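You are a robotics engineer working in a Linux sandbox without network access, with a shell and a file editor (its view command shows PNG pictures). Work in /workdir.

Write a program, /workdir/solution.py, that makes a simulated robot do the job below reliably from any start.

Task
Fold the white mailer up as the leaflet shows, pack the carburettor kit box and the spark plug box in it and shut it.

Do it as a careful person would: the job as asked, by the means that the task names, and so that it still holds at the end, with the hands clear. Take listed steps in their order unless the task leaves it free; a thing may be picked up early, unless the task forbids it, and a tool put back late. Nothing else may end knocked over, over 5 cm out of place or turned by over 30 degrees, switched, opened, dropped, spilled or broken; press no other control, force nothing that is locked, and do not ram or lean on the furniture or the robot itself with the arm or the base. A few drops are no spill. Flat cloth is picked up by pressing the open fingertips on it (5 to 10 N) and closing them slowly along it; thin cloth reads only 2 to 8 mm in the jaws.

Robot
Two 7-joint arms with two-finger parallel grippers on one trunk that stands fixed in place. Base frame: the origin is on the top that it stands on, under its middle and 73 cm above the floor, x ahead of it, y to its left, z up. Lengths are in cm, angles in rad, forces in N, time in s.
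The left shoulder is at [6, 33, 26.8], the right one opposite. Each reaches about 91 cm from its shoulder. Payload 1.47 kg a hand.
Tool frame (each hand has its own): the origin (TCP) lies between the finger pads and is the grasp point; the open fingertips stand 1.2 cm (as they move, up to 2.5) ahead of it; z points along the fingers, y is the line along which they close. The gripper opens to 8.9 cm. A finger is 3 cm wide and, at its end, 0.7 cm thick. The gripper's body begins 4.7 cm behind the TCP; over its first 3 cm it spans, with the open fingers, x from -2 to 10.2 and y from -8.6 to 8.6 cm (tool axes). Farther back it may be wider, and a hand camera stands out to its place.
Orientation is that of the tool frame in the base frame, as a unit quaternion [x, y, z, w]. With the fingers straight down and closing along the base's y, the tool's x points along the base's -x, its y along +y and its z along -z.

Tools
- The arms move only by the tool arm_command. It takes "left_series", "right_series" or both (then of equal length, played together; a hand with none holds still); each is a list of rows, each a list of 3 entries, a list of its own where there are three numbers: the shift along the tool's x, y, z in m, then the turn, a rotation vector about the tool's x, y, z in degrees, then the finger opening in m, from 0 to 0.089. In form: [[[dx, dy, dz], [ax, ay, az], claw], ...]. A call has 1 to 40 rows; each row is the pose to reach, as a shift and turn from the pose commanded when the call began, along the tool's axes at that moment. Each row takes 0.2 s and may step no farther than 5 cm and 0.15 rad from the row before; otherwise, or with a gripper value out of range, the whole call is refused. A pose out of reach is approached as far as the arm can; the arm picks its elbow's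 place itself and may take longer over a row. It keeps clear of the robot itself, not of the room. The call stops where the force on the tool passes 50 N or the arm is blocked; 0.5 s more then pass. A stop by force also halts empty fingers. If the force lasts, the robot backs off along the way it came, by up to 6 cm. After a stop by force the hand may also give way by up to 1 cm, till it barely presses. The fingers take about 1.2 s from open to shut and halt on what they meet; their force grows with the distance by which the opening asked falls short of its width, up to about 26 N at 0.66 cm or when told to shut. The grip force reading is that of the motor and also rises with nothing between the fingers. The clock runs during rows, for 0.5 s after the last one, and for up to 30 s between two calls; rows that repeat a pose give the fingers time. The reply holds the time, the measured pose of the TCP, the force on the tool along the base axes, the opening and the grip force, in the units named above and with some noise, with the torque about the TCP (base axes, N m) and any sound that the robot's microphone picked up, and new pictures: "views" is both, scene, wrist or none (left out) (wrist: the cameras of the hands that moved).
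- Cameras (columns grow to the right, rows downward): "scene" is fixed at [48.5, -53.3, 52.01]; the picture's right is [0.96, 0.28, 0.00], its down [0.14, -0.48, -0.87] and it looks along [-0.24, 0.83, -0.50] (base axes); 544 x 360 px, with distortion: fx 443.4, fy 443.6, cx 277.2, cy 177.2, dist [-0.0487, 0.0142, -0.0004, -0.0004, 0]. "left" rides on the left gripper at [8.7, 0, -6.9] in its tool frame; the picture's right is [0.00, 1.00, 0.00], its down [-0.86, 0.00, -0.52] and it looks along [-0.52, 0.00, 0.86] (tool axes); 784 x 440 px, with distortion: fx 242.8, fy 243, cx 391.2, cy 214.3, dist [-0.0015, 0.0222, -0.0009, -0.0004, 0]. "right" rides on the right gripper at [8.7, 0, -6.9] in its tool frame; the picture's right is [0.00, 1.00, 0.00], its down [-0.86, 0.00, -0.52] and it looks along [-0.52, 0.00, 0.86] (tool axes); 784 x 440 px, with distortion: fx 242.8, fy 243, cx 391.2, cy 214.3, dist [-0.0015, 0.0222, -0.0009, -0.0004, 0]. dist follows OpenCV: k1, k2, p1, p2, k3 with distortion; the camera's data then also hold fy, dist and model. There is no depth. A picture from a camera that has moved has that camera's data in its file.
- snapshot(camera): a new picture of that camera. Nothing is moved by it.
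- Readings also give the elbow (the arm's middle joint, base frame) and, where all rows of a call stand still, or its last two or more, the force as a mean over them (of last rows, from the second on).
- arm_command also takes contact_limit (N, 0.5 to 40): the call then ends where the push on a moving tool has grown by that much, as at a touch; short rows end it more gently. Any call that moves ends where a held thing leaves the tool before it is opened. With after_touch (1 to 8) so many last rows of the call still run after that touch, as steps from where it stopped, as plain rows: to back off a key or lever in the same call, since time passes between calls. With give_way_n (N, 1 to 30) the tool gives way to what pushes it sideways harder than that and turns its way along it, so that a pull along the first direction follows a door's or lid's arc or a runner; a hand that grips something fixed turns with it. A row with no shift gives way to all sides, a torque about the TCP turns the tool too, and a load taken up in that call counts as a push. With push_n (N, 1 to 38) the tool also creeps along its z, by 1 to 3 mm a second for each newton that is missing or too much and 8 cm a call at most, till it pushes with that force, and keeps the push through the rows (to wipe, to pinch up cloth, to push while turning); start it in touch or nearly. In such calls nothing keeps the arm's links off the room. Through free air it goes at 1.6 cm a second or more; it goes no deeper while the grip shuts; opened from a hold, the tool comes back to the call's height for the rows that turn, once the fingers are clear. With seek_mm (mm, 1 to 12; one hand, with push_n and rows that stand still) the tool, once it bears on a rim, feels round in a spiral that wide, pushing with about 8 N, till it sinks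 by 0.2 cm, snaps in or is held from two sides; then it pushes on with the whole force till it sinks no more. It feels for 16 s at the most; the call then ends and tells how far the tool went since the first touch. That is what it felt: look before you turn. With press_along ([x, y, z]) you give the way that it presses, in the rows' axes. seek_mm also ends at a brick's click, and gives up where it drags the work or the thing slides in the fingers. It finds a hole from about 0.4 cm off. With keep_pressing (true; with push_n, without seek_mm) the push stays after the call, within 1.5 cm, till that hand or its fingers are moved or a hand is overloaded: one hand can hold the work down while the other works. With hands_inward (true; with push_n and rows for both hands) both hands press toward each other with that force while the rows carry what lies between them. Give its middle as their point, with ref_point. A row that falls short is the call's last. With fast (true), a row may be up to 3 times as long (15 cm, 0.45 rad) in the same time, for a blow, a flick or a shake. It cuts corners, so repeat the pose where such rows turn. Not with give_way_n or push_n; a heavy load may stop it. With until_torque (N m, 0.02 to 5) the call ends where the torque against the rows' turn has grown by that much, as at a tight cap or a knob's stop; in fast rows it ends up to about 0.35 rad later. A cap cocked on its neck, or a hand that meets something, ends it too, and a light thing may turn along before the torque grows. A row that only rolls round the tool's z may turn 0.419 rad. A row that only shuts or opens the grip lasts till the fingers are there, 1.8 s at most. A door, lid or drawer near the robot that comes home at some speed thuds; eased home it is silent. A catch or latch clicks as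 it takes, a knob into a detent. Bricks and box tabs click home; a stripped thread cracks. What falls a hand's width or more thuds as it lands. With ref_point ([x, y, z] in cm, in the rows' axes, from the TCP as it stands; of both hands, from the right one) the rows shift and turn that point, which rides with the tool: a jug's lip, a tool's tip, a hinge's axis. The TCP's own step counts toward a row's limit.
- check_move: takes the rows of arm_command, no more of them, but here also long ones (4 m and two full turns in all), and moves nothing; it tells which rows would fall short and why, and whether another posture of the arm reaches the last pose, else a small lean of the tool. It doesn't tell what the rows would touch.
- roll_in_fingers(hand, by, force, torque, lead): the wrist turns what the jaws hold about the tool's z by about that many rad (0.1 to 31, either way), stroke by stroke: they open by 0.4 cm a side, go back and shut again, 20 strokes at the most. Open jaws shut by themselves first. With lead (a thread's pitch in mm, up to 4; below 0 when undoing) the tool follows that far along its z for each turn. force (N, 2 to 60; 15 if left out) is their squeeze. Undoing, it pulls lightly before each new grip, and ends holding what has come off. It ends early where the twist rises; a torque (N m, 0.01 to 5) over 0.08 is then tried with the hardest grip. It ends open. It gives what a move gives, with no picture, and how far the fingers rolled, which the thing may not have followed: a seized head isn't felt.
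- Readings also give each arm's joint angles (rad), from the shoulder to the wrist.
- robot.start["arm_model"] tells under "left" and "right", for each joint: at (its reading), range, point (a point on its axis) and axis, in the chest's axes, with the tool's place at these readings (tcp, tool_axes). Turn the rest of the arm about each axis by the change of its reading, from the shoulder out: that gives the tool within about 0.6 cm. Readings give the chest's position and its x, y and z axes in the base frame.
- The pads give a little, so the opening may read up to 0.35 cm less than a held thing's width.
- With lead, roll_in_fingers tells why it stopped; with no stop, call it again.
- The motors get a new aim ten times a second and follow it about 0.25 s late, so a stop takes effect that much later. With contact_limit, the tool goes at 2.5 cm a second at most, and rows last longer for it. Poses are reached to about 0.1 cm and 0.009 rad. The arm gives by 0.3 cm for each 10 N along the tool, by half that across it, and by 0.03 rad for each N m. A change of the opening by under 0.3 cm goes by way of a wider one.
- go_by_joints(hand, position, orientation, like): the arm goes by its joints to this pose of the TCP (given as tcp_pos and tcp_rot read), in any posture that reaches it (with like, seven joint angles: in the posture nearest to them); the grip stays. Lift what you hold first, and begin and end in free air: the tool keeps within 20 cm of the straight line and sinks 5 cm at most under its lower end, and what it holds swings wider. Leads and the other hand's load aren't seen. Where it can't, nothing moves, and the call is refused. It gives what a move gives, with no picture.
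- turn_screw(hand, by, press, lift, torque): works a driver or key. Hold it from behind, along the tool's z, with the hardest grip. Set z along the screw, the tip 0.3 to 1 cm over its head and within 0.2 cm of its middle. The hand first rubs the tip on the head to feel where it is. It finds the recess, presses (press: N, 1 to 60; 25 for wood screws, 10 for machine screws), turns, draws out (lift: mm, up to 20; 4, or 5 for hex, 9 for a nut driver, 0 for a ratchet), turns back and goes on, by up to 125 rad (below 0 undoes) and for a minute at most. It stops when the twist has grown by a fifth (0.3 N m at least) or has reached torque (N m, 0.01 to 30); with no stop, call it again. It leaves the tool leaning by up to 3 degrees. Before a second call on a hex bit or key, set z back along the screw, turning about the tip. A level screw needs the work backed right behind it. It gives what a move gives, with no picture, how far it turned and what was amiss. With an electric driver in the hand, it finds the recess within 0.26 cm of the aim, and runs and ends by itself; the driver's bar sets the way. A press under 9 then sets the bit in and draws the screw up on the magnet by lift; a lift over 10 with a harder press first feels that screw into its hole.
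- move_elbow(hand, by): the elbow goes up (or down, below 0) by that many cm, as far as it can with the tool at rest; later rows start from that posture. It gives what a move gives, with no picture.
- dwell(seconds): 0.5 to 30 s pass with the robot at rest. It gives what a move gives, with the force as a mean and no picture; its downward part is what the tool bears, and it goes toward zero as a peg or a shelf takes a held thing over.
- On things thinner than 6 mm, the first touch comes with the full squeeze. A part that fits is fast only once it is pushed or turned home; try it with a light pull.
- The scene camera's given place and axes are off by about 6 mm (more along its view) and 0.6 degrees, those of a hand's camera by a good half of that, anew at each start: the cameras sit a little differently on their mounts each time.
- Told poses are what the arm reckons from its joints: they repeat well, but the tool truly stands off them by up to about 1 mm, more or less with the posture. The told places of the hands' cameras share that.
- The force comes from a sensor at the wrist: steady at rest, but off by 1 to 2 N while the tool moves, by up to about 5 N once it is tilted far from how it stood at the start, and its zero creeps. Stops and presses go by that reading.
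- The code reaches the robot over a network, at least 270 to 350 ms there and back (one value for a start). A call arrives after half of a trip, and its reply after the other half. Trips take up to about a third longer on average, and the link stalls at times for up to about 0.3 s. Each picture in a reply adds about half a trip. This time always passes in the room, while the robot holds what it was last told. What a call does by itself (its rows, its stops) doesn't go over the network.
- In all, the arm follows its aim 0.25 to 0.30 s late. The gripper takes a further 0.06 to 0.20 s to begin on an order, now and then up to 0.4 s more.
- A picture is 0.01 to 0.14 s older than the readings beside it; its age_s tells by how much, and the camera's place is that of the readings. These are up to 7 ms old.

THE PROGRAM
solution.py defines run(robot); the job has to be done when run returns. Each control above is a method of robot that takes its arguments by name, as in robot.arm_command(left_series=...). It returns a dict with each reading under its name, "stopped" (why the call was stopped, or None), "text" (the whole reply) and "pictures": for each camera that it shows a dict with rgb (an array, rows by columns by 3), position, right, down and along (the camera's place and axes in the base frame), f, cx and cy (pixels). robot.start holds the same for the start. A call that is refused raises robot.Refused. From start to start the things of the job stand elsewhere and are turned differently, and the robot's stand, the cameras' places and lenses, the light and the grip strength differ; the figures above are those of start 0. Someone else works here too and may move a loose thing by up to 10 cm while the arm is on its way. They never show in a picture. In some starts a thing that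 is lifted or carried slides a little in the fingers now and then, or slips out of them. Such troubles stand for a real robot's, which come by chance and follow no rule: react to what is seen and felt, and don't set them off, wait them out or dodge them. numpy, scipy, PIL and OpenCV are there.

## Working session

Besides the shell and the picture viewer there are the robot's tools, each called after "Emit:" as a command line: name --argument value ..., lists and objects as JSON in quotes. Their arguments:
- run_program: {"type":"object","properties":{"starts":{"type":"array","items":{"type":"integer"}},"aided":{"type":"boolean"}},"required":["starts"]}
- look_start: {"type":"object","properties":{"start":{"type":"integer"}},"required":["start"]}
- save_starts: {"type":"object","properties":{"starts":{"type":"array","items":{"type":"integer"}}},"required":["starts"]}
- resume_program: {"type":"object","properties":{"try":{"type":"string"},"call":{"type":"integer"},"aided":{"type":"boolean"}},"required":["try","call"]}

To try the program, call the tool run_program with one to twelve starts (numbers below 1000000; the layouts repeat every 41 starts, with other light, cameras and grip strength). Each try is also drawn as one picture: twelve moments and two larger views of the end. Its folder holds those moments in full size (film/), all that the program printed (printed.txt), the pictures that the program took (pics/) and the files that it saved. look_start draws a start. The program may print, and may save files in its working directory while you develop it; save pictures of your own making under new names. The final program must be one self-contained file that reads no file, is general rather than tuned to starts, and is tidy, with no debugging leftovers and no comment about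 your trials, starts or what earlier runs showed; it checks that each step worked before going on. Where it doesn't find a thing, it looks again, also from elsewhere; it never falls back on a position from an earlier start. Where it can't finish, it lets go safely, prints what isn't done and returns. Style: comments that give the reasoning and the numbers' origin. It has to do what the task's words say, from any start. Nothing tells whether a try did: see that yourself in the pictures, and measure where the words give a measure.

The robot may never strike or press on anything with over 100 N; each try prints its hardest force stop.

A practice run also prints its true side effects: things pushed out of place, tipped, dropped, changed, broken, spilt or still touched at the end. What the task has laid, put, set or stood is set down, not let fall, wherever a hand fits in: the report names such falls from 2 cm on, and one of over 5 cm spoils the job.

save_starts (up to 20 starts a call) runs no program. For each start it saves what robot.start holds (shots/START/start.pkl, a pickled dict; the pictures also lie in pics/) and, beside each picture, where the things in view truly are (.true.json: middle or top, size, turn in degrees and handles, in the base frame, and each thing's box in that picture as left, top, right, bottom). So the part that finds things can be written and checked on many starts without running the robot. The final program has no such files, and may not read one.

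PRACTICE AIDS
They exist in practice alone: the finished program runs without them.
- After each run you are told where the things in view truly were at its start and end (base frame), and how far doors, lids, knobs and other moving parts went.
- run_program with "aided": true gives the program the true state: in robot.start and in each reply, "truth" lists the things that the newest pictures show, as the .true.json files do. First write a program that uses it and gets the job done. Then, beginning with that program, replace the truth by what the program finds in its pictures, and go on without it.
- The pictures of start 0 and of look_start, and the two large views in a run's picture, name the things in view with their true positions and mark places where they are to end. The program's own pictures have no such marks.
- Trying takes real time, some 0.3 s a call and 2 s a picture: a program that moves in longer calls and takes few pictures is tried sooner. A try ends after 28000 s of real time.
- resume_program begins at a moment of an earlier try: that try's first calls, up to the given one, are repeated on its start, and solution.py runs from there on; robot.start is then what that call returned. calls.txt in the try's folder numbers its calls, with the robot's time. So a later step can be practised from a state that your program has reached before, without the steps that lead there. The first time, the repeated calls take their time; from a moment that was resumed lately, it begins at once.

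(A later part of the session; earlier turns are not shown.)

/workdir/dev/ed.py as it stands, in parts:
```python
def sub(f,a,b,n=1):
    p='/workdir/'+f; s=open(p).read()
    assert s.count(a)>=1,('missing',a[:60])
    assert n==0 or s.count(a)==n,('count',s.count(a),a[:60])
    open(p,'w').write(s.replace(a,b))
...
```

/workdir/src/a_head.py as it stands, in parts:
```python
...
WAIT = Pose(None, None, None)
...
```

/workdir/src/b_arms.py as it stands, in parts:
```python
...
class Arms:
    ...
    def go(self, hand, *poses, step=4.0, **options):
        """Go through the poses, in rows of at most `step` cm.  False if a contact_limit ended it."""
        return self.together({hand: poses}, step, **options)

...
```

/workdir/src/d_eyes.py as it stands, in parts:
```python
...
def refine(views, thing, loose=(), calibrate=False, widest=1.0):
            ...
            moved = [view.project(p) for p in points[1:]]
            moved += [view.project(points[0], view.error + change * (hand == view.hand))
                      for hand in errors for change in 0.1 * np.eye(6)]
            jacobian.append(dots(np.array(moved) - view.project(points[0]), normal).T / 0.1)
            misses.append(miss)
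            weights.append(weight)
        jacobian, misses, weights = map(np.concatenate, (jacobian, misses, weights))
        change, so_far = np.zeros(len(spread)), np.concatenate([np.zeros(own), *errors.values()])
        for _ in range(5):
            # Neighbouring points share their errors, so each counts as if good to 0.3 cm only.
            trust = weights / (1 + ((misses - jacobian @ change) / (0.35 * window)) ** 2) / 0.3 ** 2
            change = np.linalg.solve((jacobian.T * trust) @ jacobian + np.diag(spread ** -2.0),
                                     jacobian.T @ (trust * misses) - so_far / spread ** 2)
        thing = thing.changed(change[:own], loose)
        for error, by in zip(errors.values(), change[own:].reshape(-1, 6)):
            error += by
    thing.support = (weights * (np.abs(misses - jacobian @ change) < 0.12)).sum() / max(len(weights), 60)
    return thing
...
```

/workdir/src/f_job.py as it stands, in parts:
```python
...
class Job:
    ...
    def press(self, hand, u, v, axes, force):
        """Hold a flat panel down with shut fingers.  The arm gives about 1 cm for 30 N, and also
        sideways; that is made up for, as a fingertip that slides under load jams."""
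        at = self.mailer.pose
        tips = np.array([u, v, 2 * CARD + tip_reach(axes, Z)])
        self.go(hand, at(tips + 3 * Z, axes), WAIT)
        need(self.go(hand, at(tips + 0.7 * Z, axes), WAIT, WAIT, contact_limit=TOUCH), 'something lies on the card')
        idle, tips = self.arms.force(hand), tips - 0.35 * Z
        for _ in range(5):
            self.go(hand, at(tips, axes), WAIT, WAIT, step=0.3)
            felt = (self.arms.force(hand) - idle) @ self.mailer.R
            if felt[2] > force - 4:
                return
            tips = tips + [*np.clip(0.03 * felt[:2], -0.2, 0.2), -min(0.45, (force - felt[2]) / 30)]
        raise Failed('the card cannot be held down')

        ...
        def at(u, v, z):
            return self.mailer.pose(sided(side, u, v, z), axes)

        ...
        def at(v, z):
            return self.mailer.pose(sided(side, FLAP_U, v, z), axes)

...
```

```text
truly, at the start (base frame, cm): white mailer middle [28.6, 19.9, 0.2], turned 74.0 degrees; carburettor kit box middle [4.6, 50.0, 0.9], turned -151.0 degrees; white mailer inside top [28.2, 20.0, 0.3], turned 74.0 degrees; spark plug box middle [18.5, -9.6, 1.1], turned 7.0 degrees; blue t-shirt middle [1.7, 80.3, 4.8], its own corners (two of the hem, then the upper outer ends) [[-7.7, 79.4, 0.8], [2.8, 82.2, 0.6], [-6.3, 67.4, 1.6], [-5.2, 86.2, 0.5]], the middle of its top edge [12.7, 77.0, 0.9], 12% lying open; washing basket middle [2.5, 78.0, 4.3], turned 90.0 degrees; white mailer left front ear middle [33.2, 6.8, 0.2], turned to -0.0 degrees (shut 90.0, open 0.0); white mailer front wall middle [36.5, 17.6, 0.2], turned to 0.0 degrees (shut 90.0, open 0.0); white mailer left outer wall middle [25.1, 7.9, 0.2], turned to -0.0 degrees (shut 90.0, open 0.0); white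 mailer left wall top middle [24.1, 4.6, 0.2], turned to -0.0 degrees (shut 90.0, open 0.0); white mailer left inner wall middle [23.1, 1.4, 0.2], turned to -0.0 degrees (shut 90.0, open 0.0); white mailer right front ear middle [39.6, 28.4, 0.2], turned to -0.0 degrees (shut 90.0, open 0.0); white mailer left back ear middle [17.6, 11.5, 0.2], turned to 0.0 degrees (shut 90.0, open 0.0)
truly, at the end (base frame, cm): white mailer left wall top middle [27.2, -12.6, 6.4], turned to 93.9 degrees (shut 90.0, open 0.0); white mailer left outer wall middle [27.2, -13.0, 3.3], turned to 89.6 degrees (shut 90.0, open 0.0); white mailer left front ear middle [30.4, -12.6, 3.4], turned to 89.4 degrees (shut 90.0, open 0.0); white mailer left lid wing middle [27.0, -11.9, 3.9], turned to 89.0 degrees (shut 90.0, open 0.0); white mailer left inner wall middle [27.2, -12.2, 3.3], turned to 85.4 degrees (shut 90.0, open 0.0); white mailer right wall top middle [26.8, 5.4, 6.4], turned to 91.1 degrees (shut 90.0, open 0.0); white mailer right outer wall middle [26.8, 5.7, 3.3], turned to 89.6 degrees (shut 90.0, open 0.0); white mailer right front ear middle [30.0, 5.5, 3.4], turned to 89.4 degrees (shut 90.0, open 0.0); white mailer lid middle [27.0, -3.6, 6.2], turned to 91.5 degrees (shut 90.0, open 0.0); white mailer right inner wall middle [26.9, 5.0, 3.4], turned to 88.2 degrees (shut 90.0, open 0.0); white mailer right lid wing middle [26.7, 4.6, 3.9], turned to 89.0 degrees (shut 90.0, open 0.0); white mailer front wall middle [32.5, -3.5, 3.3], turned to 84.6 degrees (shut 90.0, open 0.0); white mailer tuck flap middle [31.9, -3.5, 3.2], turned to 88.0 degrees (shut 90.0, open 0.0); white mailer back wall middle [21.9, -3.7, 3.3], turned to 91.2 degrees (shut 90.0, open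 0.0); blue tray middle [5.5, -59.0, 1.8], turned 90.0 degrees
truly, parts that move: white mailer left front ear turns from 90 (shut) to 0 (open) degrees: -0 at the start, -0 to 167.7 on the way, 89.4 at the end; white mailer front wall turns from 90 (shut) to 0 (open) degrees: 0 at the start, -20.2 to 111.2 on the way, 84.6 at the end; white mailer left outer wall turns from 90 (shut) to 0 (open) degrees: -0 at the start, -2.4 to 90.5 on the way, 89.6 at the end; white mailer left wall top turns from 90 (shut) to 0 (open) degrees: -0 at the start, -0 to 97.9 on the way, 93.9 at the end; white mailer left inner wall turns from 90 (shut) to 0 (open) degrees: -0 at the start, -0 to 109.7 on the way, 85.4 at the end; white mailer right front ear turns from 90 (shut) to 0 (open) degrees: -0 at the start, -0 to 168.2 on the way, 89.4 at the end; white mailer left back ear turns from 90 (shut) to 0 (open) degrees: 0 at the start, -2.1 to 169.2 on the way, 89.5 at the end; white mailer right wall top turns from 90 (shut) to 0 (open) degrees: -0 at the start, -0 to 98.7 on the way, 91.1 at the end
ALL DONE 624.4

start 15: the program ran to its end; ended at 607 s after 264 calls; force stops 0; side effects: none; picture: runs/065_start15/film.png
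truly, at the start (base frame, cm): white mailer middle [30.8, 9.9, 0.2], turned 103.0 degrees; carburettor kit box middle [22.7, 38.0, 0.9], turned -117.0 degrees; white mailer inside top [30.4, 9.8, 0.3], turned 103.0 degrees; spark plug box middle [20.2, -34.0, 1.1], turned 32.0 degrees; white mailer left wall top middle [34.5, -5.7, 0.2], turned to -0.0 degrees (shut 90.0, open 0.0); white mailer left inner wall middle [35.2, -9.0, 0.2], turned to -0.0 degrees (shut 90.0, open 0.0); white mailer left outer wall middle [33.7, -2.3, 0.2], turned to -0.0 degrees (shut 90.0, open 0.0); white mailer left front ear middle [41.3, 0.8, 0.2], turned to -0.0 degrees (shut 90.0, open 0.0); white mailer left back ear middle [25.4, -2.9, 0.2], turned to 0.0 degrees (shut 90.0, open 0.0); white mailer right front ear middle [36.2, 22.7, 0.2], turned to -0.0 degrees (shut 90.0, open 0.0); white mailer front wall middle [38.9, 11.8, 0.2], turned to 0.0 degrees (shut 90.0, open 0.0); white mailer right outer wall middle [28.0, 22.0, 0.2], turned to -0.0 degrees (shut 90.0, open 0.0); white mailer right wall top middle [27.2, 25.4, 0.2], turned to -0.0 degrees (shut 90.0, open 0.0); white mailer right inner wall middle [26.4, 28.7, 0.2], turned to -0.0 degrees (shut 90.0, open 0.0); white mailer back wall middle [22.7, 8.0, 0.2], turned to -0.0 degrees (shut 90.0, open 0.0); white mailer left lid wing middle [17.2, -4.1, 0.2], turned to 0.0 degrees (shut 90.0, open 0.0)
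truly, at the end (base frame, cm): white mailer left wall top middle [27.1, -12.5, 6.4], turned to 93.6 degrees (shut 90.0, open 0.0); white mailer left outer wall middle [27.1, -12.8, 3.3], turned to 89.6 degrees (shut 90.0, open 0.0); white mailer left front ear middle [30.3, -12.5, 3.4], turned to 89.4 degrees (shut 90.0, open 0.0); white mailer left lid wing middle [26.9, -11.7, 3.9], turned to 89.0 degrees (shut 90.0, open 0.0); white mailer left inner wall middle [27.1, -12.1, 3.3], turned to 85.7 degrees (shut 90.0, open 0.0); white mailer right wall top middle [27.2, 5.6, 6.5], turned to 90.8 degrees (shut 90.0, open 0.0); white mailer right outer wall middle [27.2, 5.9, 3.3], turned to 89.6 degrees (shut 90.0, open 0.0); white mailer right front ear middle [30.4, 5.5, 3.4], turned to 89.4 degrees (shut 90.0, open 0.0); white mailer right inner wall middle [27.2, 5.2, 3.4], turned to 88.6 degrees (shut 90.0, open 0.0); white mailer right lid wing middle [27.1, 4.8, 3.9], turned to 89.0 degrees (shut 90.0, open 0.0); white mailer lid middle [27.1, -3.4, 6.2], turned to 91.4 degrees (shut 90.0, open 0.0); white mailer front wall middle [32.6, -3.5, 3.3], turned to 84.6 degrees (shut 90.0, open 0.0); white mailer tuck flap middle [32.1, -3.5, 3.2], turned to 88.0 degrees (shut 90.0, open 0.0); white mailer back wall middle [22.1, -3.4, 3.3], turned to 91.2 degrees (shut 90.0, open 0.0); washing basket middle [2.5, 58.0, 4.3], turned 90.0 degrees; blue t-shirt middle [1.7, 60.3, 4.8], its own corners (two of the hem, then the upper outer ends) [[-7.7, 59.4, 0.8], [2.7, 62.2, 0.6], [-6.4, 47.4, 1.6], [-5.2, 66.2, 0.5]], the middle of its top edge [12.7, 57.0, 0.9], 12% lying open
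truly, parts that move: white mailer left wall top turns from 90 (shut) to 0 (open) degrees: -0 at the start, -0 to 98.3 on the way, 93.6 at the end; white mailer left inner wall turns from 90 (shut) to 0 (open) degrees: -0 at the start, -0 to 109.4 on the way, 85.7 at the end; white mailer left outer wall turns from 90 (shut) to 0 (open) degrees: -0 at the start, -2.7 to 90.5 on the way, 89.6 at the end; white mailer left front ear turns from 90 (shut) to 0 (open) degrees: -0 at the start, -0 to 166.3 on the way, 89.4 at the end; white mailer left back ear turns from 90 (shut) to 0 (open) degrees: 0 at the start, -2.9 to 169.6 on the way, 89.5 at the end; white mailer right front ear turns from 90 (shut) to 0 (open) degrees: -0 at the start, -0 to 166.3 on the way, 89.4 at the end; white mailer front wall turns from 90 (shut) to 0 (open) degrees: 0 at the start, -22.2 to 112 on the way, 84.6 at the end; white mailer right outer wall turns from 90 (shut) to 0 (open) degrees: -0 at the start, -0 to 90.5 on the way, 89.6 at the end
ALL DONE 607.2

start 16: the program ran to its end; ended at 597 s after 253 calls; force stops 0; side effects: none; picture: runs/065_start16/film.png
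truly, at the start (base frame, cm): white mailer middle [14.6, 13.4, 0.2], turned 119.0 degrees; carburettor kit box middle [22.3, 45.8, 0.9], turned -9.0 degrees; white mailer inside top [14.2, 13.2, 0.3], turned 119.0 degrees; spark plug box middle [22.4, -25.6, 1.1], turned -13.0 degrees; blue t-shirt middle [-3.3, 65.3, 4.8], its own corners (two of the hem, then the upper outer ends) [[-12.7, 64.4, 0.8], [-2.3, 67.2, 0.6], [-11.4, 52.4, 1.6], [-10.2, 71.2, 0.5]], the middle of its top edge [7.7, 62.0, 0.9], 12% lying open; washing basket middle [-2.5, 63.0, 4.3], turned 90.0 degrees; white mailer left front ear middle [27.2, 7.4, 0.2], turned to -0.0 degrees (shut 90.0, open 0.0); white mailer left wall top middle [22.3, -0.6, 0.2], turned to -0.0 degrees (shut 90.0, open 0.0); white mailer left inner wall middle [23.9, -3.6, 0.2], turned to -0.0 degrees (shut 90.0, open 0.0); white mailer left outer wall middle [20.6, 2.4, 0.2], turned to -0.0 degrees (shut 90.0, open 0.0); white mailer front wall middle [21.8, 17.3, 0.2], turned to 0.0 degrees (shut 90.0, open 0.0); white mailer left back ear middle [12.9, -0.4, 0.2], turned to 0.0 degrees (shut 90.0, open 0.0); white mailer right inner wall middle [5.3, 30.4, 0.2], turned to -0.0 degrees (shut 90.0, open 0.0); white mailer right front ear middle [16.3, 27.2, 0.2], turned to -0.0 degrees (shut 90.0, open 0.0); white mailer back wall middle [7.3, 9.4, 0.2], turned to -0.0 degrees (shut 90.0, open 0.0); white mailer right wall top middle [6.9, 27.4, 0.2], turned to -0.0 degrees (shut 90.0, open 0.0)
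truly, at the end (base frame, cm): white mailer left wall top middle [27.1, -12.5, 6.4], turned to 93.3 degrees (shut 90.0, open 0.0); white mailer left outer wall middle [27.1, -12.8, 3.3], turned to 89.6 degrees (shut 90.0, open 0.0); white mailer left front ear middle [30.3, -12.5, 3.4], turned to 89.4 degrees (shut 90.0, open 0.0); white mailer left lid wing middle [26.9, -11.7, 3.9], turned to 89.0 degrees (shut 90.0, open 0.0); white mailer left inner wall middle [27.1, -12.1, 3.3], turned to 86.1 degrees (shut 90.0, open 0.0); white mailer right wall top middle [27.0, 5.6, 6.4], turned to 91.4 degrees (shut 90.0, open 0.0); white mailer right outer wall middle [27.0, 5.9, 3.3], turned to 89.6 degrees (shut 90.0, open 0.0); white mailer right front ear middle [30.2, 5.6, 3.4], turned to 89.4 degrees (shut 90.0, open 0.0); white mailer right inner wall middle [27.0, 5.2, 3.4], turned to 87.9 degrees (shut 90.0, open 0.0); white mailer lid middle [27.0, -3.5, 6.2], turned to 91.4 degrees (shut 90.0, open 0.0); white mailer right lid wing middle [26.9, 4.8, 3.9], turned to 89.0 degrees (shut 90.0, open 0.0); white mailer front wall middle [32.5, -3.4, 3.3], turned to 84.3 degrees (shut 90.0, open 0.0); white mailer tuck flap middle [32.0, -3.5, 3.2], turned to 88.0 degrees (shut 90.0, open 0.0); white mailer back wall middle [22.0, -3.5, 3.3], turned to 91.2 degrees (shut 90.0, open 0.0)
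truly, parts that move: white mailer left front ear turns from 90 (shut) to 0 (open) degrees: -0 at the start, -0 to 166.9 on the way, 89.4 at the end; white mailer left wall top turns from 90 (shut) to 0 (open) degrees: -0 at the start, -0 to 98.4 on the way, 93.3 at the end; white mailer left inner wall turns from 90 (shut) to 0 (open) degrees: -0 at the start, -0 to 109.5 on the way, 86.1 at the end; white mailer left outer wall turns from 90 (shut) to 0 (open) degrees: -0 at the start, -2.7 to 90.6 on the way, 89.6 at the end; white mailer front wall turns from 90 (shut) to 0 (open) degrees: 0 at the start, -22.6 to 111.7 on the way, 84.3 at the end; white mailer left back ear turns from 90 (shut) to 0 (open) degrees: 0 at the start, -2.8 to 171 on the way, 89.5 at the end; white mailer right inner wall turns from 90 (shut) to 0 (open) degrees: -0 at the start, -0 to 109.6 on the way, 87.9 at the end; white mailer right front ear turns from 90 (shut) to 0 (open) degrees: -0 at the start, -0 to 165.3 on the way, 89.4 at the end
ALL DONE 597.1

start 18: the program ran to its end; ended at 707 s after 304 calls; force stops 0; side effects: none; picture: runs/065_start18/film.png
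truly, at the start (base frame, cm): white mailer middle [25.1, 11.5, 0.2], turned 105.0 degrees; carburettor kit box middle [23.4, 39.9, 0.9], turned 114.0 degrees; white mailer inside top [24.7, 11.4, 0.3], turned 105.0 degrees; white mailer left front ear middle [35.8, 2.7, 0.2], turned to -0.0 degrees (shut 90.0, open 0.0); blue t-shirt middle [-3.3, 65.3, 4.8], its own corners (two of the hem, then the upper outer ends) [[-12.7, 64.4, 0.8], [-2.2, 67.2, 0.6], [-11.3, 52.4, 1.6], [-10.2, 71.2, 0.5]], the middle of its top edge [7.7, 62.0, 0.9], 12% lying open; white mailer front wall middle [33.1, 13.6, 0.2], turned to 0.0 degrees (shut 90.0, open 0.0); washing basket middle [-2.5, 63.0, 4.3], turned 90.0 degrees; white mailer left outer wall middle [28.3, -0.6, 0.2], turned to -0.0 degrees (shut 90.0, open 0.0); white mailer left wall top middle [29.2, -4.0, 0.2], turned to -0.0 degrees (shut 90.0, open 0.0); white mailer left inner wall middle [30.1, -7.2, 0.2], turned to -0.0 degrees (shut 90.0, open 0.0); white mailer right front ear middle [30.0, 24.5, 0.2], turned to -0.0 degrees (shut 90.0, open 0.0); white mailer left back ear middle [20.1, -1.5, 0.2], turned to 0.0 degrees (shut 90.0, open 0.0); white mailer back wall middle [17.0, 9.3, 0.2], turned to -0.0 degrees (shut 90.0, open 0.0); white mailer right outer wall middle [21.8, 23.6, 0.2], turned to -0.0 degrees (shut 90.0, open 0.0); white mailer right wall top middle [20.9, 26.9, 0.2], turned to -0.0 degrees (shut 90.0, open 0.0); white mailer left lid wing middle [11.9, -2.9, 0.2], turned to 0.0 degrees (shut 90.0, open 0.0)
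truly, at the end (base frame, cm): white mailer left wall top middle [28.2, -12.7, 6.4], turned to 93.5 degrees (shut 90.0, open 0.0); white mailer left outer wall middle [28.2, -13.1, 3.3], turned to 89.6 degrees (shut 90.0, open 0.0); white mailer left front ear middle [31.4, -12.6, 3.4], turned to 89.4 degrees (shut 90.0, open 0.0); white mailer left lid wing middle [28.0, -12.0, 3.9], turned to 88.9 degrees (shut 90.0, open 0.0); white mailer left inner wall middle [28.2, -12.4, 3.3], turned to 85.9 degrees (shut 90.0, open 0.0); white mailer right wall top middle [27.4, 5.3, 6.4], turned to 91.3 degrees (shut 90.0, open 0.0); white mailer right outer wall middle [27.4, 5.6, 3.3], turned to 89.6 degrees (shut 90.0, open 0.0); white mailer right front ear middle [30.6, 5.4, 3.4], turned to 89.4 degrees (shut 90.0, open 0.0); white mailer lid middle [27.8, -3.7, 6.2], turned to 91.4 degrees (shut 90.0, open 0.0); white mailer right inner wall middle [27.4, 4.9, 3.4], turned to 88.1 degrees (shut 90.0, open 0.0); white mailer right lid wing middle [27.3, 4.5, 3.9], turned to 89.0 degrees (shut 90.0, open 0.0); white mailer tuck flap middle [32.7, -3.5, 3.2], turned to 88.0 degrees (shut 90.0, open 0.0); white mailer front wall middle [33.2, -3.5, 3.3], turned to 84.4 degrees (shut 90.0, open 0.0); white mailer back wall middle [22.7, -3.9, 3.3], turned to 91.2 degrees (shut 90.0, open 0.0)
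truly, parts that move: white mailer left front ear turns from 90 (shut) to 0 (open) degrees: -0 at the start, -0 to 167.5 on the way, 89.4 at the end; white mailer front wall turns from 90 (shut) to 0 (open) degrees: 0 at the start, -22.7 to 111.7 on the way, 84.4 at the end; white mailer left outer wall turns from 90 (shut) to 0 (open) degrees: -0 at the start, -2.7 to 90.6 on the way, 89.6 at the end; white mailer left wall top turns from 90 (shut) to 0 (open) degrees: -0 at the start, -0 to 96.6 on the way, 93.5 at the end; white mailer left inner wall turns from 90 (shut) to 0 (open) degrees: -0 at the start, -0 to 109.6 on the way, 85.9 at the end; white mailer right front ear turns from 90 (shut) to 0 (open) degrees: -0 at the start, -0 to 164.6 on the way, 89.4 at the end; white mailer left back ear turns from 90 (shut) to 0 (open) degrees: 0 at the start, -2.9 to 170 on the way, 89.5 at the end; white mailer back wall turns from 90 (shut) to 0 (open) degrees: -0 at the start, -0 to 139.6 on the way, 91.2 at the end
Trouble: what was held slipped out of the fingers.
  withdraw at call 225
ALL DONE 706.4
```

```bash
cd /workdir/runs; echo "--8"; awk '$1>=40 && $1<=100' 065_start8/log.txt | cut -c1-260; 
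```

```text
--8
40 107.8 set_down:978 park:1006 r[27.06, -33.98, 3.3] F[-0.6, -0.8, 1.6] w2.42 q4=2.772 q7=0.014 el[9.0, -34.0, 56.0] ["stopped in row 1 (right hand): the force on the tool changed by as much as was asked; the commanded pose now lies on the row's line, as far 
41 109.9 set_down:979 park:1006 r[27.08, -33.99, 3.3] F[-0.1, -0.8, 0.8] w3.59 q4=2.772 q7=0.014 el[9.0, -34.0, 56.0] []
42 111.5 park:1007 make_room:1016 r[26.99, -34.0, 16.29] F[-0.1, -0.6, 0.9] w3.59 q4=2.635 q7=0.087 el[-2.0, -37.0, 55.0] []
43 113.0 home:800 park:1008 r[29.97, -36.02, 24.0] F[-0.1, -0.1, -0.4] w3.59 q4=2.684 q7=-0.119 el[-12.0, -31.0, 50.0] []
44 114.9 home:800 park:1008 r[30.06, -36.01, 23.99] F[-0.4, -0.2, 0.6] w8.89 q4=2.684 q7=-0.117 el[-12.0, -31.0, 50.0] []
45 118.6 pry_front_wall:1143 raise_walls:1201 r[17.55, 19.42, 14.28] F[-0.3, 0.4, -0.9] w8.89 q4=2.211 q7=0.454 el[8.0, -23.0, 55.0] []
46 120.9 pry_front_wall:1143 raise_walls:1201 r[17.59, 19.38, 14.28] F[-0.3, 0.2, -0.8] w0.0 q4=2.211 q7=0.454 el[8.0, -23.0, 55.0] []
47 123.3 pry_front_wall:1144 raise_walls:1201 l[33.33, 14.61, 14.55] F[0.0, 0.3, -0.2] w8.89 q4=2.564 q7=-1.356 el[3.0, 34.0, 56.0] []
48 125.4 pry_front_wall:1144 raise_walls:1201 l[33.34, 14.65, 14.56] F[0.0, 0.2, -0.4] w3.2 q4=2.564 q7=-1.356 el[3.0, 34.0, 56.0] []
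49 127.0 press:1080 pry_front_wall:1145 r[17.61, 19.4, 6.12] F[-0.5, 0.0, -0.6] w0.0 q4=2.232 q7=0.616 el[9.0, -18.0, 53.0] []
50 129.2 press:1081 pry_front_wall:1145 r[17.55, 19.37, 3.83] F[-0.5, -0.2, -0.8] w0.0 q4=2.227 q7=0.665 el[9.0, -17.0, 52.0] []
51 131.3 press:1084 pry_front_wall:1145 r[17.59, 19.47, 3.04] F[-1.3, -0.8, 2.4] w0.0 q4=2.222 q7=0.681 el[9.0, -16.0, 51.0] []
52 132.9 press:1084 pry_front_wall:1145 r[17.59, 19.48, 3.0] F[-0.9, -4.8, 11.8] w0.0 q4=2.224 q7=0.66 el[9.0, -16.0, 51.0] []
53 134.6 press:1084 pry_front_wall:1145 r[17.59, 19.49, 2.99] F[-1.9, -6.6, 18.6] w0.0 q4=2.225 q7=0.661 el[9.0, -16.0, 51.0] []
54 136.2 press:1084 pry_front_wall:1145 r[17.59, 19.48, 2.99] F[-1.4, -5.4, 22.6] w0.0 q4=2.229 q7=0.67 el[8.0, -16.0, 51.0] []
55 137.7 press:1084 pry_front_wall:1145 r[17.59, 19.47, 2.99] F[-0.3, -2.9, 22.6] w0.0 q4=2.232 q7=0.679 el[8.0, -16.0, 51.0] []
56 140.1 let_go:871 withdraw:894 l[34.25, 14.38, 23.64] F[0.3, -0.2, 0.0] w5.19 q4=2.365 q7=-1.358 el[1.0, 36.0, 56.0] []
57 141.2 withdraw:895 dwithdraw:1618 l[34.23, 14.37, 23.54] F[0.3, -0.1, -0.1] w5.19 q4=2.365 q7=-1.358 el[1.0, 36.0, 56.0] []
58 144.8 let_go:871 withdraw:894 r[15.56, 16.43, 9.91] F[-0.3, 0.2, -0.9] w1.99 q4=2.351 q7=0.588 el[8.0, -23.0, 55.0] []
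59 146.0 withdraw:895 dwithdraw:1618 r[15.56, 16.58, 16.55] F[-0.6, -0.2, -0.8] w1.99 q4=2.306 q7=0.463 el[7.0, -27.0, 56.0] []
60 148.4 home:800 withdraw:896 l[29.95, 36.02, 23.97] F[0.4, 0.1, 0.0] w5.19 q4=2.684 q7=-0.127 el[-12.0, 31.0, 50.0] []
61 150.3 home:800 withdraw:896 l[30.03, 36.01, 23.95] F[0.3, 0.0, 0.0] w8.89 q4=2.683 q7=-0.126 el[-12.0, 31.0, 50.0] []
62 153.1 home:800 withdraw:896 r[30.04, -36.03, 23.98] F[0.1, -0.3, 0.0] w1.99 q4=2.681 q7=-0.122 el[-12.0, -31.0, 50.0] []
63 155.1 home:800 withdraw:896 r[30.03, -36.01, 24.06] F[0.0, 0.0, 0.1] w8.89 q4=2.679 q7=-0.115 el[-12.0, -31.0, 50.0] []
65 attempt sup 0.88 at [21.9, 24.0] 70 err u-0.11 v-0.01 y-0.4 front=0/0 back=0/0
66 178.6 pry_front_wall:1143 raise_walls:1201 r[17.21, 19.63, 14.27] F[-0.2, -0.2, -1.1] w8.89 q4=2.199 q7=-2.648 el[8.0, -23.0, 55.0] []
67 180.9 pry_front_wall:1143 raise_walls:1201 r[17.21, 19.64, 14.28] F[-0.3, -0.4, -0.9] w0.0 q4=2.199 q7=-2.646 el[8.0, -23.0, 55.0] []
68 183.3 pry_front_wall:1144 raise_walls:1201 l[32.84, 14.51, 14.61] F[0.1, -0.1, -0.2] w8.89 q4=2.571 q7=-1.372 el[3.0, 35.0, 56.0] []
69 185.2 pry_front_wall:1144 raise_walls:1201 l[32.85, 14.55, 14.61] F[0.3, 0.1, -0.1] w3.16 q4=2.573 q7=-1.372 el[3.0, 35.0, 56.0] []
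70 186.8 press:1080 pry_front_wall:1145 r[17.2, 19.64, 6.15] F[-0.5, 0.1, -0.9] w0.0 q4=2.22 q7=-2.475 el[9.0, -18.0, 53.0] []
71 189.1 press:1081 pry_front_wall:1145 r[17.19, 19.53, 3.88] F[-0.5, 0.0, -0.9] w0.0 q4=2.22 q7=-2.447 el[9.0, -17.0, 52.0] []
72 191.2 press:1084 pry_front_wall:1145 r[17.18, 19.62, 3.03] F[-0.5, -1.2, 3.2] w0.0 q4=2.213 q7=-2.428 el[9.0, -16.0, 51.0] []
73 192.9 press:1084 pry_front_wall:1145 r[17.19, 19.71, 3.03] F[-1.7, -4.7, 12.3] w0.0 q4=2.21 q7=-2.428 el[9.0, -16.0, 51.0] []
74 194.5 press:1084 pry_front_wall:1145 r[17.18, 19.7, 3.02] F[-0.7, -4.9, 18.1] w0.0 q4=2.213 q7=-2.417 el[9.0, -16.0, 51.0] []
75 196.2 press:1084 pry_front_wall:1145 r[17.18, 19.7, 3.02] F[-0.3, -5.7, 22.6] w0.0 q4=2.215 q7=-2.41 el[9.0, -16.0, 51.0] []
76 197.6 press:1084 pry_front_wall:1145 r[17.18, 19.68, 3.02] F[-1.0, -2.3, 22.7] w0.0 q4=2.22 q7=-2.403 el[9.0, -16.0, 51.0] []
77 200.1 let_go:871 withdraw:894 l[33.72, 14.31, 23.58] F[0.3, 0.3, -0.2] w5.15 q4=2.377 q7=-1.361 el[1.0, 36.0, 56.0] []
78 201.2 withdraw:895 dwithdraw:1618 l[33.72, 14.26, 23.58] F[0.0, 0.1, 0.1] w5.15 q4=2.374 q7=-1.36 el[1.0, 36.0, 56.0] []
79 204.6 let_go:871 withdraw:894 r[15.17, 16.69, 9.95] F[-0.4, 0.0, -0.9] w1.99 q4=2.337 q7=-2.503 el[8.0, -23.0, 55.0] []
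80 205.8 withdraw:895 dwithdraw:1618 r[15.19, 16.8, 16.45] F[-0.4, -0.1, -0.6] w1.99 q4=2.293 q7=-2.639 el[7.0, -27.0, 56.0] []
81 208.4 home:800 withdraw:896 l[29.99, 36.01, 24.03] F[0.1, -0.1, 0.0] w5.15 q4=2.683 q7=-0.126 el[-12.0, 31.0, 50.0] []
82 210.1 home:800 withdraw:896 l[30.0, 35.99, 24.03] F[0.2, 0.0, 0.1] w8.89 q4=2.683 q7=-0.126 el[-12.0, 31.0, 50.0] []
83 214.0 home:800 withdraw:896 r[30.02, -35.99, 23.96] F[-0.1, -0.2, 0.0] w1.99 q4=2.683 q7=-0.112 el[-12.0, -31.0, 50.0] []
84 216.0 home:800 withdraw:896 r[30.0, -36.01, 23.97] F[-0.3, -0.1, 0.1] w8.85 q4=2.683 q7=-0.113 el[-12.0, -31.0, 50.0] []
86 attempt sup 0.89 at [21.5, 24.1] 69 err u-0.08 v0.05 y-0.2 front=0/0 back=0/0
87 241.0 pry_front_wall:1143 raise_walls:1201 r[16.43, 19.57, 14.11] F[-0.4, -0.2, -1.5] w8.85 q4=2.286 q7=0.916 el[7.0, -24.0, 55.0] []
88 243.3 pry_front_wall:1143 raise_walls:1201 r[16.52, 19.53, 14.1] F[-0.9, 0.0, -1.2] w0.0 q4=2.288 q7=0.92 el[8.0, -24.0, 55.0] []
89 245.8 pry_front_wall:1144 raise_walls:1201 l[32.41, 14.49, 14.63] F[0.1, 0.0, 0.3] w8.89 q4=2.587 q7=-1.374 el[3.0, 35.0, 56.0] []
90 247.6 pry_front_wall:1144 raise_walls:1201 l[32.39, 14.52, 14.62] F[0.1, 0.2, 0.2] w3.16 q4=2.588 q7=-1.374 el[3.0, 35.0, 56.0] []
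91 249.0 press:1080 pry_front_wall:1145 r[16.56, 19.48, 6.23] F[-0.7, -0.1, -1.4] w0.0 q4=2.248 q7=1.278 el[8.0, -19.0, 53.0] []
92 251.2 press:1081 pry_front_wall:1145 r[16.48, 19.5, 3.91] F[-0.3, 0.0, -1.5] w0.0 q4=2.218 q7=1.4 el[8.0, -17.0, 52.0] []
93 253.2 press:1084 pry_front_wall:1145 r[16.48, 19.57, 3.1] F[-1.5, -1.1, 2.2] w0.0 q4=2.204 q7=1.447 el[8.0, -16.0, 51.0] []
94 254.9 press:1084 pry_front_wall:1145 r[16.47, 19.59, 3.06] F[-1.0, -3.8, 10.3] w0.0 q4=2.204 q7=1.452 el[8.0, -16.0, 51.0] []
95 256.6 press:1084 pry_front_wall:1145 r[16.49, 19.57, 3.05] F[-2.2, -5.9, 19.8] w0.0 q4=2.203 q7=1.47 el[8.0, -16.0, 51.0] []
96 258.0 press:1084 pry_front_wall:1145 r[16.5, 19.57, 3.05] F[-1.0, -3.3, 21.4] w0.0 q4=2.203 q7=1.48 el[8.0, -16.0, 51.0] []
97 259.5 press:1084 pry_front_wall:1145 r[16.49, 19.56, 3.04] F[-0.8, -3.3, 24.5] w0.0 q4=2.203 q7=1.492 el[7.0, -16.0, 51.0] []
99 pry_front_wall sup 0.92 at [21.5, 24.2] 69 err u-0.01 v-0.02 y-0.2
100 263.0 pry:1099 pry_front_wall:1149 l[30.14, 15.44, 3.32] F[0.2, -0.2, 0.2] w3.16 q4=2.772 q7=-1.372 el[9.0, 31.0, 56.0] []
```

```bash
cd /workdir/runs; echo "--7"; awk '$1>=196 && $1<=250' 065_start7/log.txt | cut -c1-230; echo "--18";  awk '$1>=218 && $1<=232' 065_start18/log.txt | cut -c1-260;
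```

```text
--7
196 462.2 home:800 pack:1033 r[30.02, -36.04, 23.95] F[-0.1, 0.4, -0.1] w6.04 q4=2.686 q7=-0.115 el[-12.0, -31.0, 50.0] []
197 464.1 pick:951 put_in:1043 l[30.6, 44.03, 17.14] F[0.0, -0.2, 0.5] w6.04 q4=2.417 q7=-0.244 el[5.0, 33.0, 57.0] []
198 465.8 pick:951 put_in:1043 l[30.62, 43.98, 17.14] F[0.0, -0.2, 0.3] w8.88 q4=2.419 q7=-0.243 el[5.0, 33.0, 57.0] []
199 467.3 pick:952 put_in:1043 l[29.23, 44.01, 11.46] F[-0.3, -0.3, 0.1] w8.88 q4=2.541 q7=-0.227 el[7.0, 33.0, 57.0] []
201 469.9 pick:959 put_in:1043 l[29.23, 44.0, 11.48] F[-0.2, -0.3, 0.0] w6.8 q4=2.543 q7=-0.227 el[7.0, 33.0, 57.0] []
202 474.6 pick:960 put_in:1043 l[25.85, 43.85, 2.76] F[-0.3, -0.3, 0.5] w6.8 q4=2.707 q7=-0.188 el[11.0, 35.0, 56.0] []
203 477.0 pick:961 put_in:1043 l[26.1, 43.87, 3.17] F[0.1, -0.3, 0.4] w4.72 q4=2.7 q7=-0.19 el[11.0, 35.0, 56.0] []
204 480.8 put_in:1048 pack:1037 l[23.06, 20.42, 5.93] F[0.0, 0.0, 0.6] w0.0 q4=2.836 q7=0.375 el[4.0, 32.0, 56.0] ['stopped in row 15 (left hand): the held thing left the tool; the commanded pose is now the measured one']
205 483.5 let_go:871 withdraw:894 l[27.01, 21.97, 13.9] F[0.2, 0.1, 0.6] w2.01 q4=2.646 q7=0.403 el[1.0, 32.0, 56.0] []
206 484.8 withdraw:895 dwithdraw:1618 l[27.01, 21.93, 17.99] F[-0.1, 0.0, 0.3] w2.01 q4=2.578 q7=0.428 el[-1.0, 32.0, 56.0] []
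207 486.4 home:800 withdraw:896 l[29.97, 36.03, 23.94] F[-0.2, -0.1, 0.6] w2.01 q4=2.686 q7=-0.117 el[-12.0, 31.0, 50.0] []
208 488.5 home:800 withdraw:896 l[30.02, 36.01, 23.99] F[0.0, 0.2, 0.5] w8.88 q4=2.681 q7=-0.115 el[-12.0, 31.0, 50.0] []
209 489.6 home:800 withdraw:896 r[30.07, -36.01, 23.98] F[-0.2, 0.5, -0.1] w6.04 q4=2.684 q7=-0.115 el[-12.0, -31.0, 50.0] []
210 491.2 home:800 withdraw:896 r[30.07, -36.01, 23.97] F[-0.1, 0.4, -0.1] w8.88 q4=2.684 q7=-0.115 el[-12.0, -31.0, 50.0] []
212 attempt sup 0.69 at [26.4, 1.0] 112 err u-0.03 v0.05 y0.3 t-=90/93 i-=90/86
213 500.4 pack:1030 attempt:1542 l[24.96, 12.9, 16.99] F[0.0, 0.2, 0.4] w6.01 q4=2.697 q7=0.714 el[-9.0, 32.0, 52.0] r[33.71, -8.3, 17.06] F[-0.4, 0.3, -0.1] w6.01 q4=2.36 q7=0.215 el[5.0, -31.0, 56.0] []
215 pack sup 0.71 at [26.4, 1.0] 112 err u-0.05 v0.01 y-0.0 t-=90/93 i-=90/86
216 504.1 home:800 pack:1033 l[30.03, 35.99, 24.04] F[0.3, 0.3, 0.5] w6.01 q4=2.679 q7=-0.115 el[-12.0, 31.0, 50.0] []
217 506.1 home:800 pack:1033 r[30.04, -36.04, 23.97] F[0.0, 0.3, 0.1] w6.01 q4=2.681 q7=-0.11 el[-12.0, -31.0, 50.0] []
218 508.1 pick:951 put_in:1043 l[30.58, 44.05, 17.08] F[0.3, -0.1, 0.3] w6.01 q4=2.423 q7=-0.241 el[5.0, 33.0, 57.0] []
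219 509.5 pick:951 put_in:1043 l[30.59, 44.03, 17.09] F[0.4, -0.1, 0.4] w8.88 q4=2.423 q7=-0.239 el[5.0, 33.0, 57.0] []
220 511.0 pick:952 put_in:1043 l[29.15, 44.05, 11.43] F[0.1, -0.2, 0.1] w8.88 q4=2.546 q7=-0.223 el[7.0, 33.0, 57.0] []
222 513.5 pick:968 put_in:1043 l[32.91, 43.91, 22.52] F[-0.1, -0.3, 0.4] w8.88 q4=2.251 q7=-0.243 el[5.0, 33.0, 57.0] []
223 515.5 home:800 pick:969 l[30.02, 35.97, 24.03] F[0.0, 0.4, 0.2] w8.88 q4=2.683 q7=-0.119 el[-12.0, 31.0, 50.0] []
224 517.1 pick:951 put_in:1043 l[28.65, 30.07, 17.06] F[-0.1, 0.1, 0.3] w8.88 q4=2.548 q7=0.204 el[1.0, 33.0, 56.0] []
225 518.6 pick:952 put_in:1043 l[27.19, 29.79, 11.48] F[-0.1, -0.1, 0.2] w8.88 q4=2.677 q7=0.187 el[3.0, 33.0, 56.0] []
227 521.0 pick:959 put_in:1043 l[27.2, 29.79, 11.49] F[0.2, 0.0, 0.4] w6.8 q4=2.676 q7=0.187 el[3.0, 33.0, 56.0] []
228 525.7 pick:960 put_in:1043 l[24.03, 29.02, 2.8] F[-0.1, -0.2, 0.3] w6.8 q4=2.845 q7=0.152 el[8.0, 33.0, 56.0] []
229 527.9 pick:961 put_in:1043 l[24.23, 29.08, 3.16] F[0.0, -0.4, 0.3] w4.72 q4=2.838 q7=0.154 el[8.0, 33.0, 56.0] []
230 530.4 put_in:1048 pack:1037 l[23.05, 20.15, 5.95] F[-0.2, -0.1, 0.2] w4.72 q4=2.84 q7=0.401 el[4.0, 33.0, 56.0] []
232 put_in sup 0.66 at [26.4, 1.0] 112 err u-0.09 v-0.03 y0.2 i-=90/86
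233 534.5 put_in:1053 pack:1037 l[25.12, 2.43, 10.41] F[-0.1, 0.0, 0.2] w4.72 q4=2.456 q7=0.785 el[9.0, 29.0, 56.0] []
234 537.4 put_in:1054 pack:1037 l[25.12, 2.52, 5.42] F[0.0, 0.2, 0.1] w4.72 q4=2.482 q7=0.738 el[13.0, 28.0, 55.0] []
235 539.4 set_down:978 put_in:1055 l[25.13, 2.52, 3.43] F[0.2, 0.0, 1.0] w4.72 q4=2.484 q7=0.717 el[15.0, 27.0, 55.0] ["stopped in row 1 (left hand): the force on the tool changed by as much as was asked; the commanded pose now li
236 541.5 set_down:979 put_in:1055 l[25.13, 2.52, 3.43] F[0.3, -0.3, 0.3] w6.01 q4=2.484 q7=0.717 el[15.0, 27.0, 55.0] []
237 543.1 put_in:1056 pack:1037 l[30.31, 4.67, 14.07] F[-0.1, 0.0, 0.2] w6.01 q4=2.327 q7=0.757 el[10.0, 30.0, 56.0] []
238 544.7 put_in:1057 pack:1037 l[25.0, 12.81, 17.08] F[0.1, 0.0, 0.5] w6.01 q4=2.71 q7=0.852 el[-6.0, 36.0, 54.0] []
239 547.4 pack:1030 attempt:1542 l[25.01, 12.81, 17.08] F[0.0, 0.2, 0.2] w6.01 q4=2.709 q7=0.85 el[-6.0, 36.0, 54.0] r[33.79, -8.42, 16.99] F[-0.3, 0.4, -0.1] w6.01 q4=2.361 q7=0.216 el[5.0, -31.0, 57.0] []
241 pack sup 0.69 at [26.4, 1.0] 112 err u-0.05 v-0.01 y-0.0 t-=90/93 i-=90/86
242 551.3 home:800 pack:1033 l[30.03, 36.03, 24.06] F[0.2, 0.1, 0.4] w6.01 q4=2.681 q7=-0.117 el[-12.0, 31.0, 50.0] []
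243 554.0 home:800 pack:1033 r[30.01, -36.0, 24.05] F[-0.3, 0.4, -0.2] w6.01 q4=2.679 q7=-0.12 el[-12.0, -31.0, 50.0] []
244 556.0 pick:951 put_in:1043 r[30.87, -33.95, 17.54] F[-0.5, 0.1, -0.2] w6.01 q4=2.457 q7=-0.026 el[3.0, -33.0, 56.0] []
245 557.7 pick:951 put_in:1043 r[30.87, -33.94, 17.52] F[-0.5, 0.1, -0.1] w8.88 q4=2.457 q7=-0.026 el[3.0, -33.0, 56.0] []
246 559.2 pick:952 put_in:1043 r[29.46, -33.97, 11.85] F[-0.4, 0.2, -0.2] w8.88 q4=2.587 q7=-0.024 el[5.0, -33.0, 57.0] []
248 562.0 pick:959 put_in:1043 r[29.46, -33.97, 11.87] F[-0.6, 0.1, -0.1] w4.46 q4=2.588 q7=-0.024 el[5.0, -33.0, 57.0] []
249 566.6 pick:960 put_in:1043 r[26.06, -33.77, 3.19] F[-0.4, 0.3, -0.1] w4.46 q4=2.765 q7=-0.023 el[10.0, -33.0, 56.0] []
250 569.6 pick:961 put_in:1043 r[26.12, -33.78, 3.33] F[-0.4, 0.4, -0.2] w2.41 q4=2.765 q7=-0.023 el[9.0, -33.0, 56.0] []
--18
218 513.7 home:800 seek_carton:843 r[29.96, -35.99, 23.98] F[0.9, -0.4, 1.0] w8.88 q4=2.684 q7=-0.117 el[-12.0, -31.0, 50.0] []
219 516.0 pick:951 put_in:1043 r[36.07, -27.05, 17.5] F[0.9, -1.9, -0.2] w8.88 q4=2.262 q7=0.084 el[9.0, -33.0, 56.0] []
220 517.5 pick:952 put_in:1043 r[34.62, -27.21, 11.86] F[0.8, -2.1, 0.1] w8.88 q4=2.389 q7=0.079 el[10.0, -32.0, 56.0] []
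222 520.3 pick:959 put_in:1043 r[34.61, -27.21, 11.85] F[0.8, -1.9, 0.0] w4.44 q4=2.391 q7=0.079 el[10.0, -32.0, 56.0] []
223 525.0 pick:960 put_in:1043 r[31.23, -27.39, 3.14] F[1.0, -2.0, 0.3] w4.44 q4=2.567 q7=0.072 el[14.0, -32.0, 55.0] []
224 527.2 pick:961 put_in:1043 r[31.32, -27.35, 3.28] F[0.8, -1.8, 0.4] w2.39 q4=2.566 q7=0.072 el[14.0, -32.0, 56.0] []
225 529.5 put_in:1048 pack:1037 r[34.47, -20.73, 6.05] F[1.3, -2.6, 0.1] w0.0 q4=2.372 q7=0.105 el[15.0, -30.0, 55.0] ['stopped in row 8 (right hand): the held thing left the tool; the commanded pose is now the measured one']
226 532.0 let_go:871 withdraw:894 r[38.61, -19.85, 14.01] F[1.1, -2.1, -0.2] w2.0 q4=2.147 q7=0.105 el[14.0, -30.0, 55.0] []
227 533.5 withdraw:895 dwithdraw:1618 r[38.61, -19.8, 18.08] F[1.0, -1.9, 0.2] w2.0 q4=2.087 q7=0.105 el[13.0, -31.0, 56.0] []
228 534.6 home:800 withdraw:896 l[29.98, 35.98, 23.98] F[0.0, 0.0, 0.0] w8.88 q4=2.684 q7=-0.117 el[-12.0, 31.0, 50.0] []
229 536.7 home:800 withdraw:896 r[29.97, -36.04, 23.94] F[1.3, -0.3, 1.3] w2.0 q4=2.683 q7=-0.126 el[-12.0, -31.0, 50.0] []
230 538.8 home:800 withdraw:896 r[29.99, -35.98, 24.03] F[0.9, -0.3, 1.1] w8.88 q4=2.683 q7=-0.12 el[-12.0, -31.0, 50.0] []
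232 attempt sup 0.72 at [26.4, 1.0] 112 err u-0.13 v0.11 y0.1 i+=90/87 t-=90/94 i-=90/85
```

```bash
cd /workdir/dev; cp -r ../src src_065; cat ed.py | head -5; cat lay.py | head -40; python - <<'E'
from ed import *
sub(J,"""        for _ in range(5):
            self.go(hand, at(tips, axes), WAIT, WAIT, step=0.3)""","""        for _ in range(9):
            self.go(hand, at(tips, axes), WAIT, WAIT, step=0.3)""")
sub(J,"-min(0.45, (force - felt[2]) / 30)]","-min(0.45, (force - felt[2]) / 25)]")
E
ls ../shots | head -50 | tr '\n' ' '; ls ../shots/10 ../shots/10/pics
```

```text
def sub(f,a,b,n=1):
    p='/workdir/'+f; s=open(p).read()
    assert s.count(a)>=1,('missing',a[:60])
    assert n==0 or s.count(a)==n,('count',s.count(a),a[:60])
    open(p,'w').write(s.replace(a,b))
import sys; sys.path.insert(0,'/workdir/dev')
import json,glob,pickle,numpy as np,cv2
from geo import PAN,Frame
from tools import *
def things(n):
    T={}
    for f in glob.glob(f'/workdir/shots/{n}/pics/*.true.json'):
        for t in json.load(open(f))['things']: T[t['name']]=t
    return T
if __name__=='__main__':
  tiles=[]
  for n in range(41):
    T=things(n); S=pickle.load(open(f'/workdir/shots/{n}/start.pkl','rb'))
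    print(n,np.round(S['left_tcp_pos']),np.round(S['right_tcp_pos']),end=' | ' if n%3!=2 else '\n')
    k=2.2; px=lambda p:(int((75-p[1])*k),int((55-p[0])*k))
    c=load(f'/workdir/shots/{n}/pics/000_scene')
    yy,xx=np.meshgrid(75-np.arange(int(130*k))/k,55-np.arange(int(75*k))/k)
    m=project(c,np.stack([xx,yy,0*xx],-1)).astype('float32'); im=np.ascontiguousarray(cv2.remap(c['rgb'],m[...,0],m[...,1],cv2.INTER_LINEAR)[:,:,::-1])
    t=T['white mailer']; M=Frame(t['centre'],t['yaw'])
    for kk,v in PAN.items(): cv2.polylines(im,[np.array([px(M.o+M.R@[a,b,0]) for a,b in v[3]])],True,(0,0,255) if kk=='fw' else (255,0,255),1)
    for nm,L,W,col in(('carburettor kit box',8,4.8,(0,255,255)),('spark plug box',8.2,2.4,(255,100,0))):
        if nm in T:
            t=T[nm]; F=Frame(t['centre'],t['yaw']); cv2.fillPoly(im,[np.array([px(F.o+F.R@[a*W/2,b*L/2,0]) for a,b in((1,1),(1,-1),(-1,-1),(-1,1))])],col)
    for p,r in(((6,33),6.3),((6,-33),6.3),((0,0),4.5)): cv2.circle(im,px(p),int(r*k),(0,255,0),1)
    cv2.putText(im,str(n),(3,14),0,.5,(255,255,255),2); tiles.append(im)
  tiles+=[tiles[0]*0]; cv2.imwrite('/workdir/dev/lay.png',np.vstack([np.hstack(tiles[i:i+6]) for i in range(0,42,6)]))
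0 1 10 11 12 13 14 15 16 17 18 19 2 20 21 22 23 24 25 26 27 28 29 3 30 31 32 33 34 35 36 37 38 39 4 40 5 6 7 8 9 ../shots/10:
pics
start.pkl

../shots/10/pics:
000_left.json
000_left.png
000_left.true.json
000_right.json
000_right.png
000_right.true.json
000_scene.json
000_scene.png
000_scene.true.json
```

Emit:
look_start --start 10

```text
t: 0.0
left_tcp_pos: [35.3, 16.94, 33.69]
left_tcp_rot: [0.0, 1.0, 0.0, 0.0]
left_contact_force: [0.0, 0.0, 0.0]
left_ft_torque: [0.0, 0.0, 0.0]
left_opening: 8.88
left_finger_force: 0.0
left_joint angles: [1.079, -0.553, -0.428, 2.185, -0.222, 1.471, -2.41]
left_elbow: [2.59, 43.99, 54.18]
right_tcp_pos: [44.25, -13.48, 24.65]
right_tcp_rot: [0.0, 1.0, 0.0, 0.0]
right_contact_force: [0.0, 0.0, 0.0]
right_ft_torque: [0.0, 0.0, 0.0]
right_opening: 8.88
right_finger_force: 0.0
right_joint angles: [0.909, -0.157, -0.414, 2.145, -0.068, 1.143, -2.615]
right_elbow: [7.8, -34.2, 56.5]
chest position: [-0.01, 0.01, 26.81]
chest axes: [[1.0, 0.0, 0.0], [0.0, 1.0, 0.0], [0.0, 0.0, 1.0]]
pictures: runs/066_start10/pics/000_scene.png, runs/066_start10/pics/000_right.png, runs/066_start10/pics/000_left.png
```

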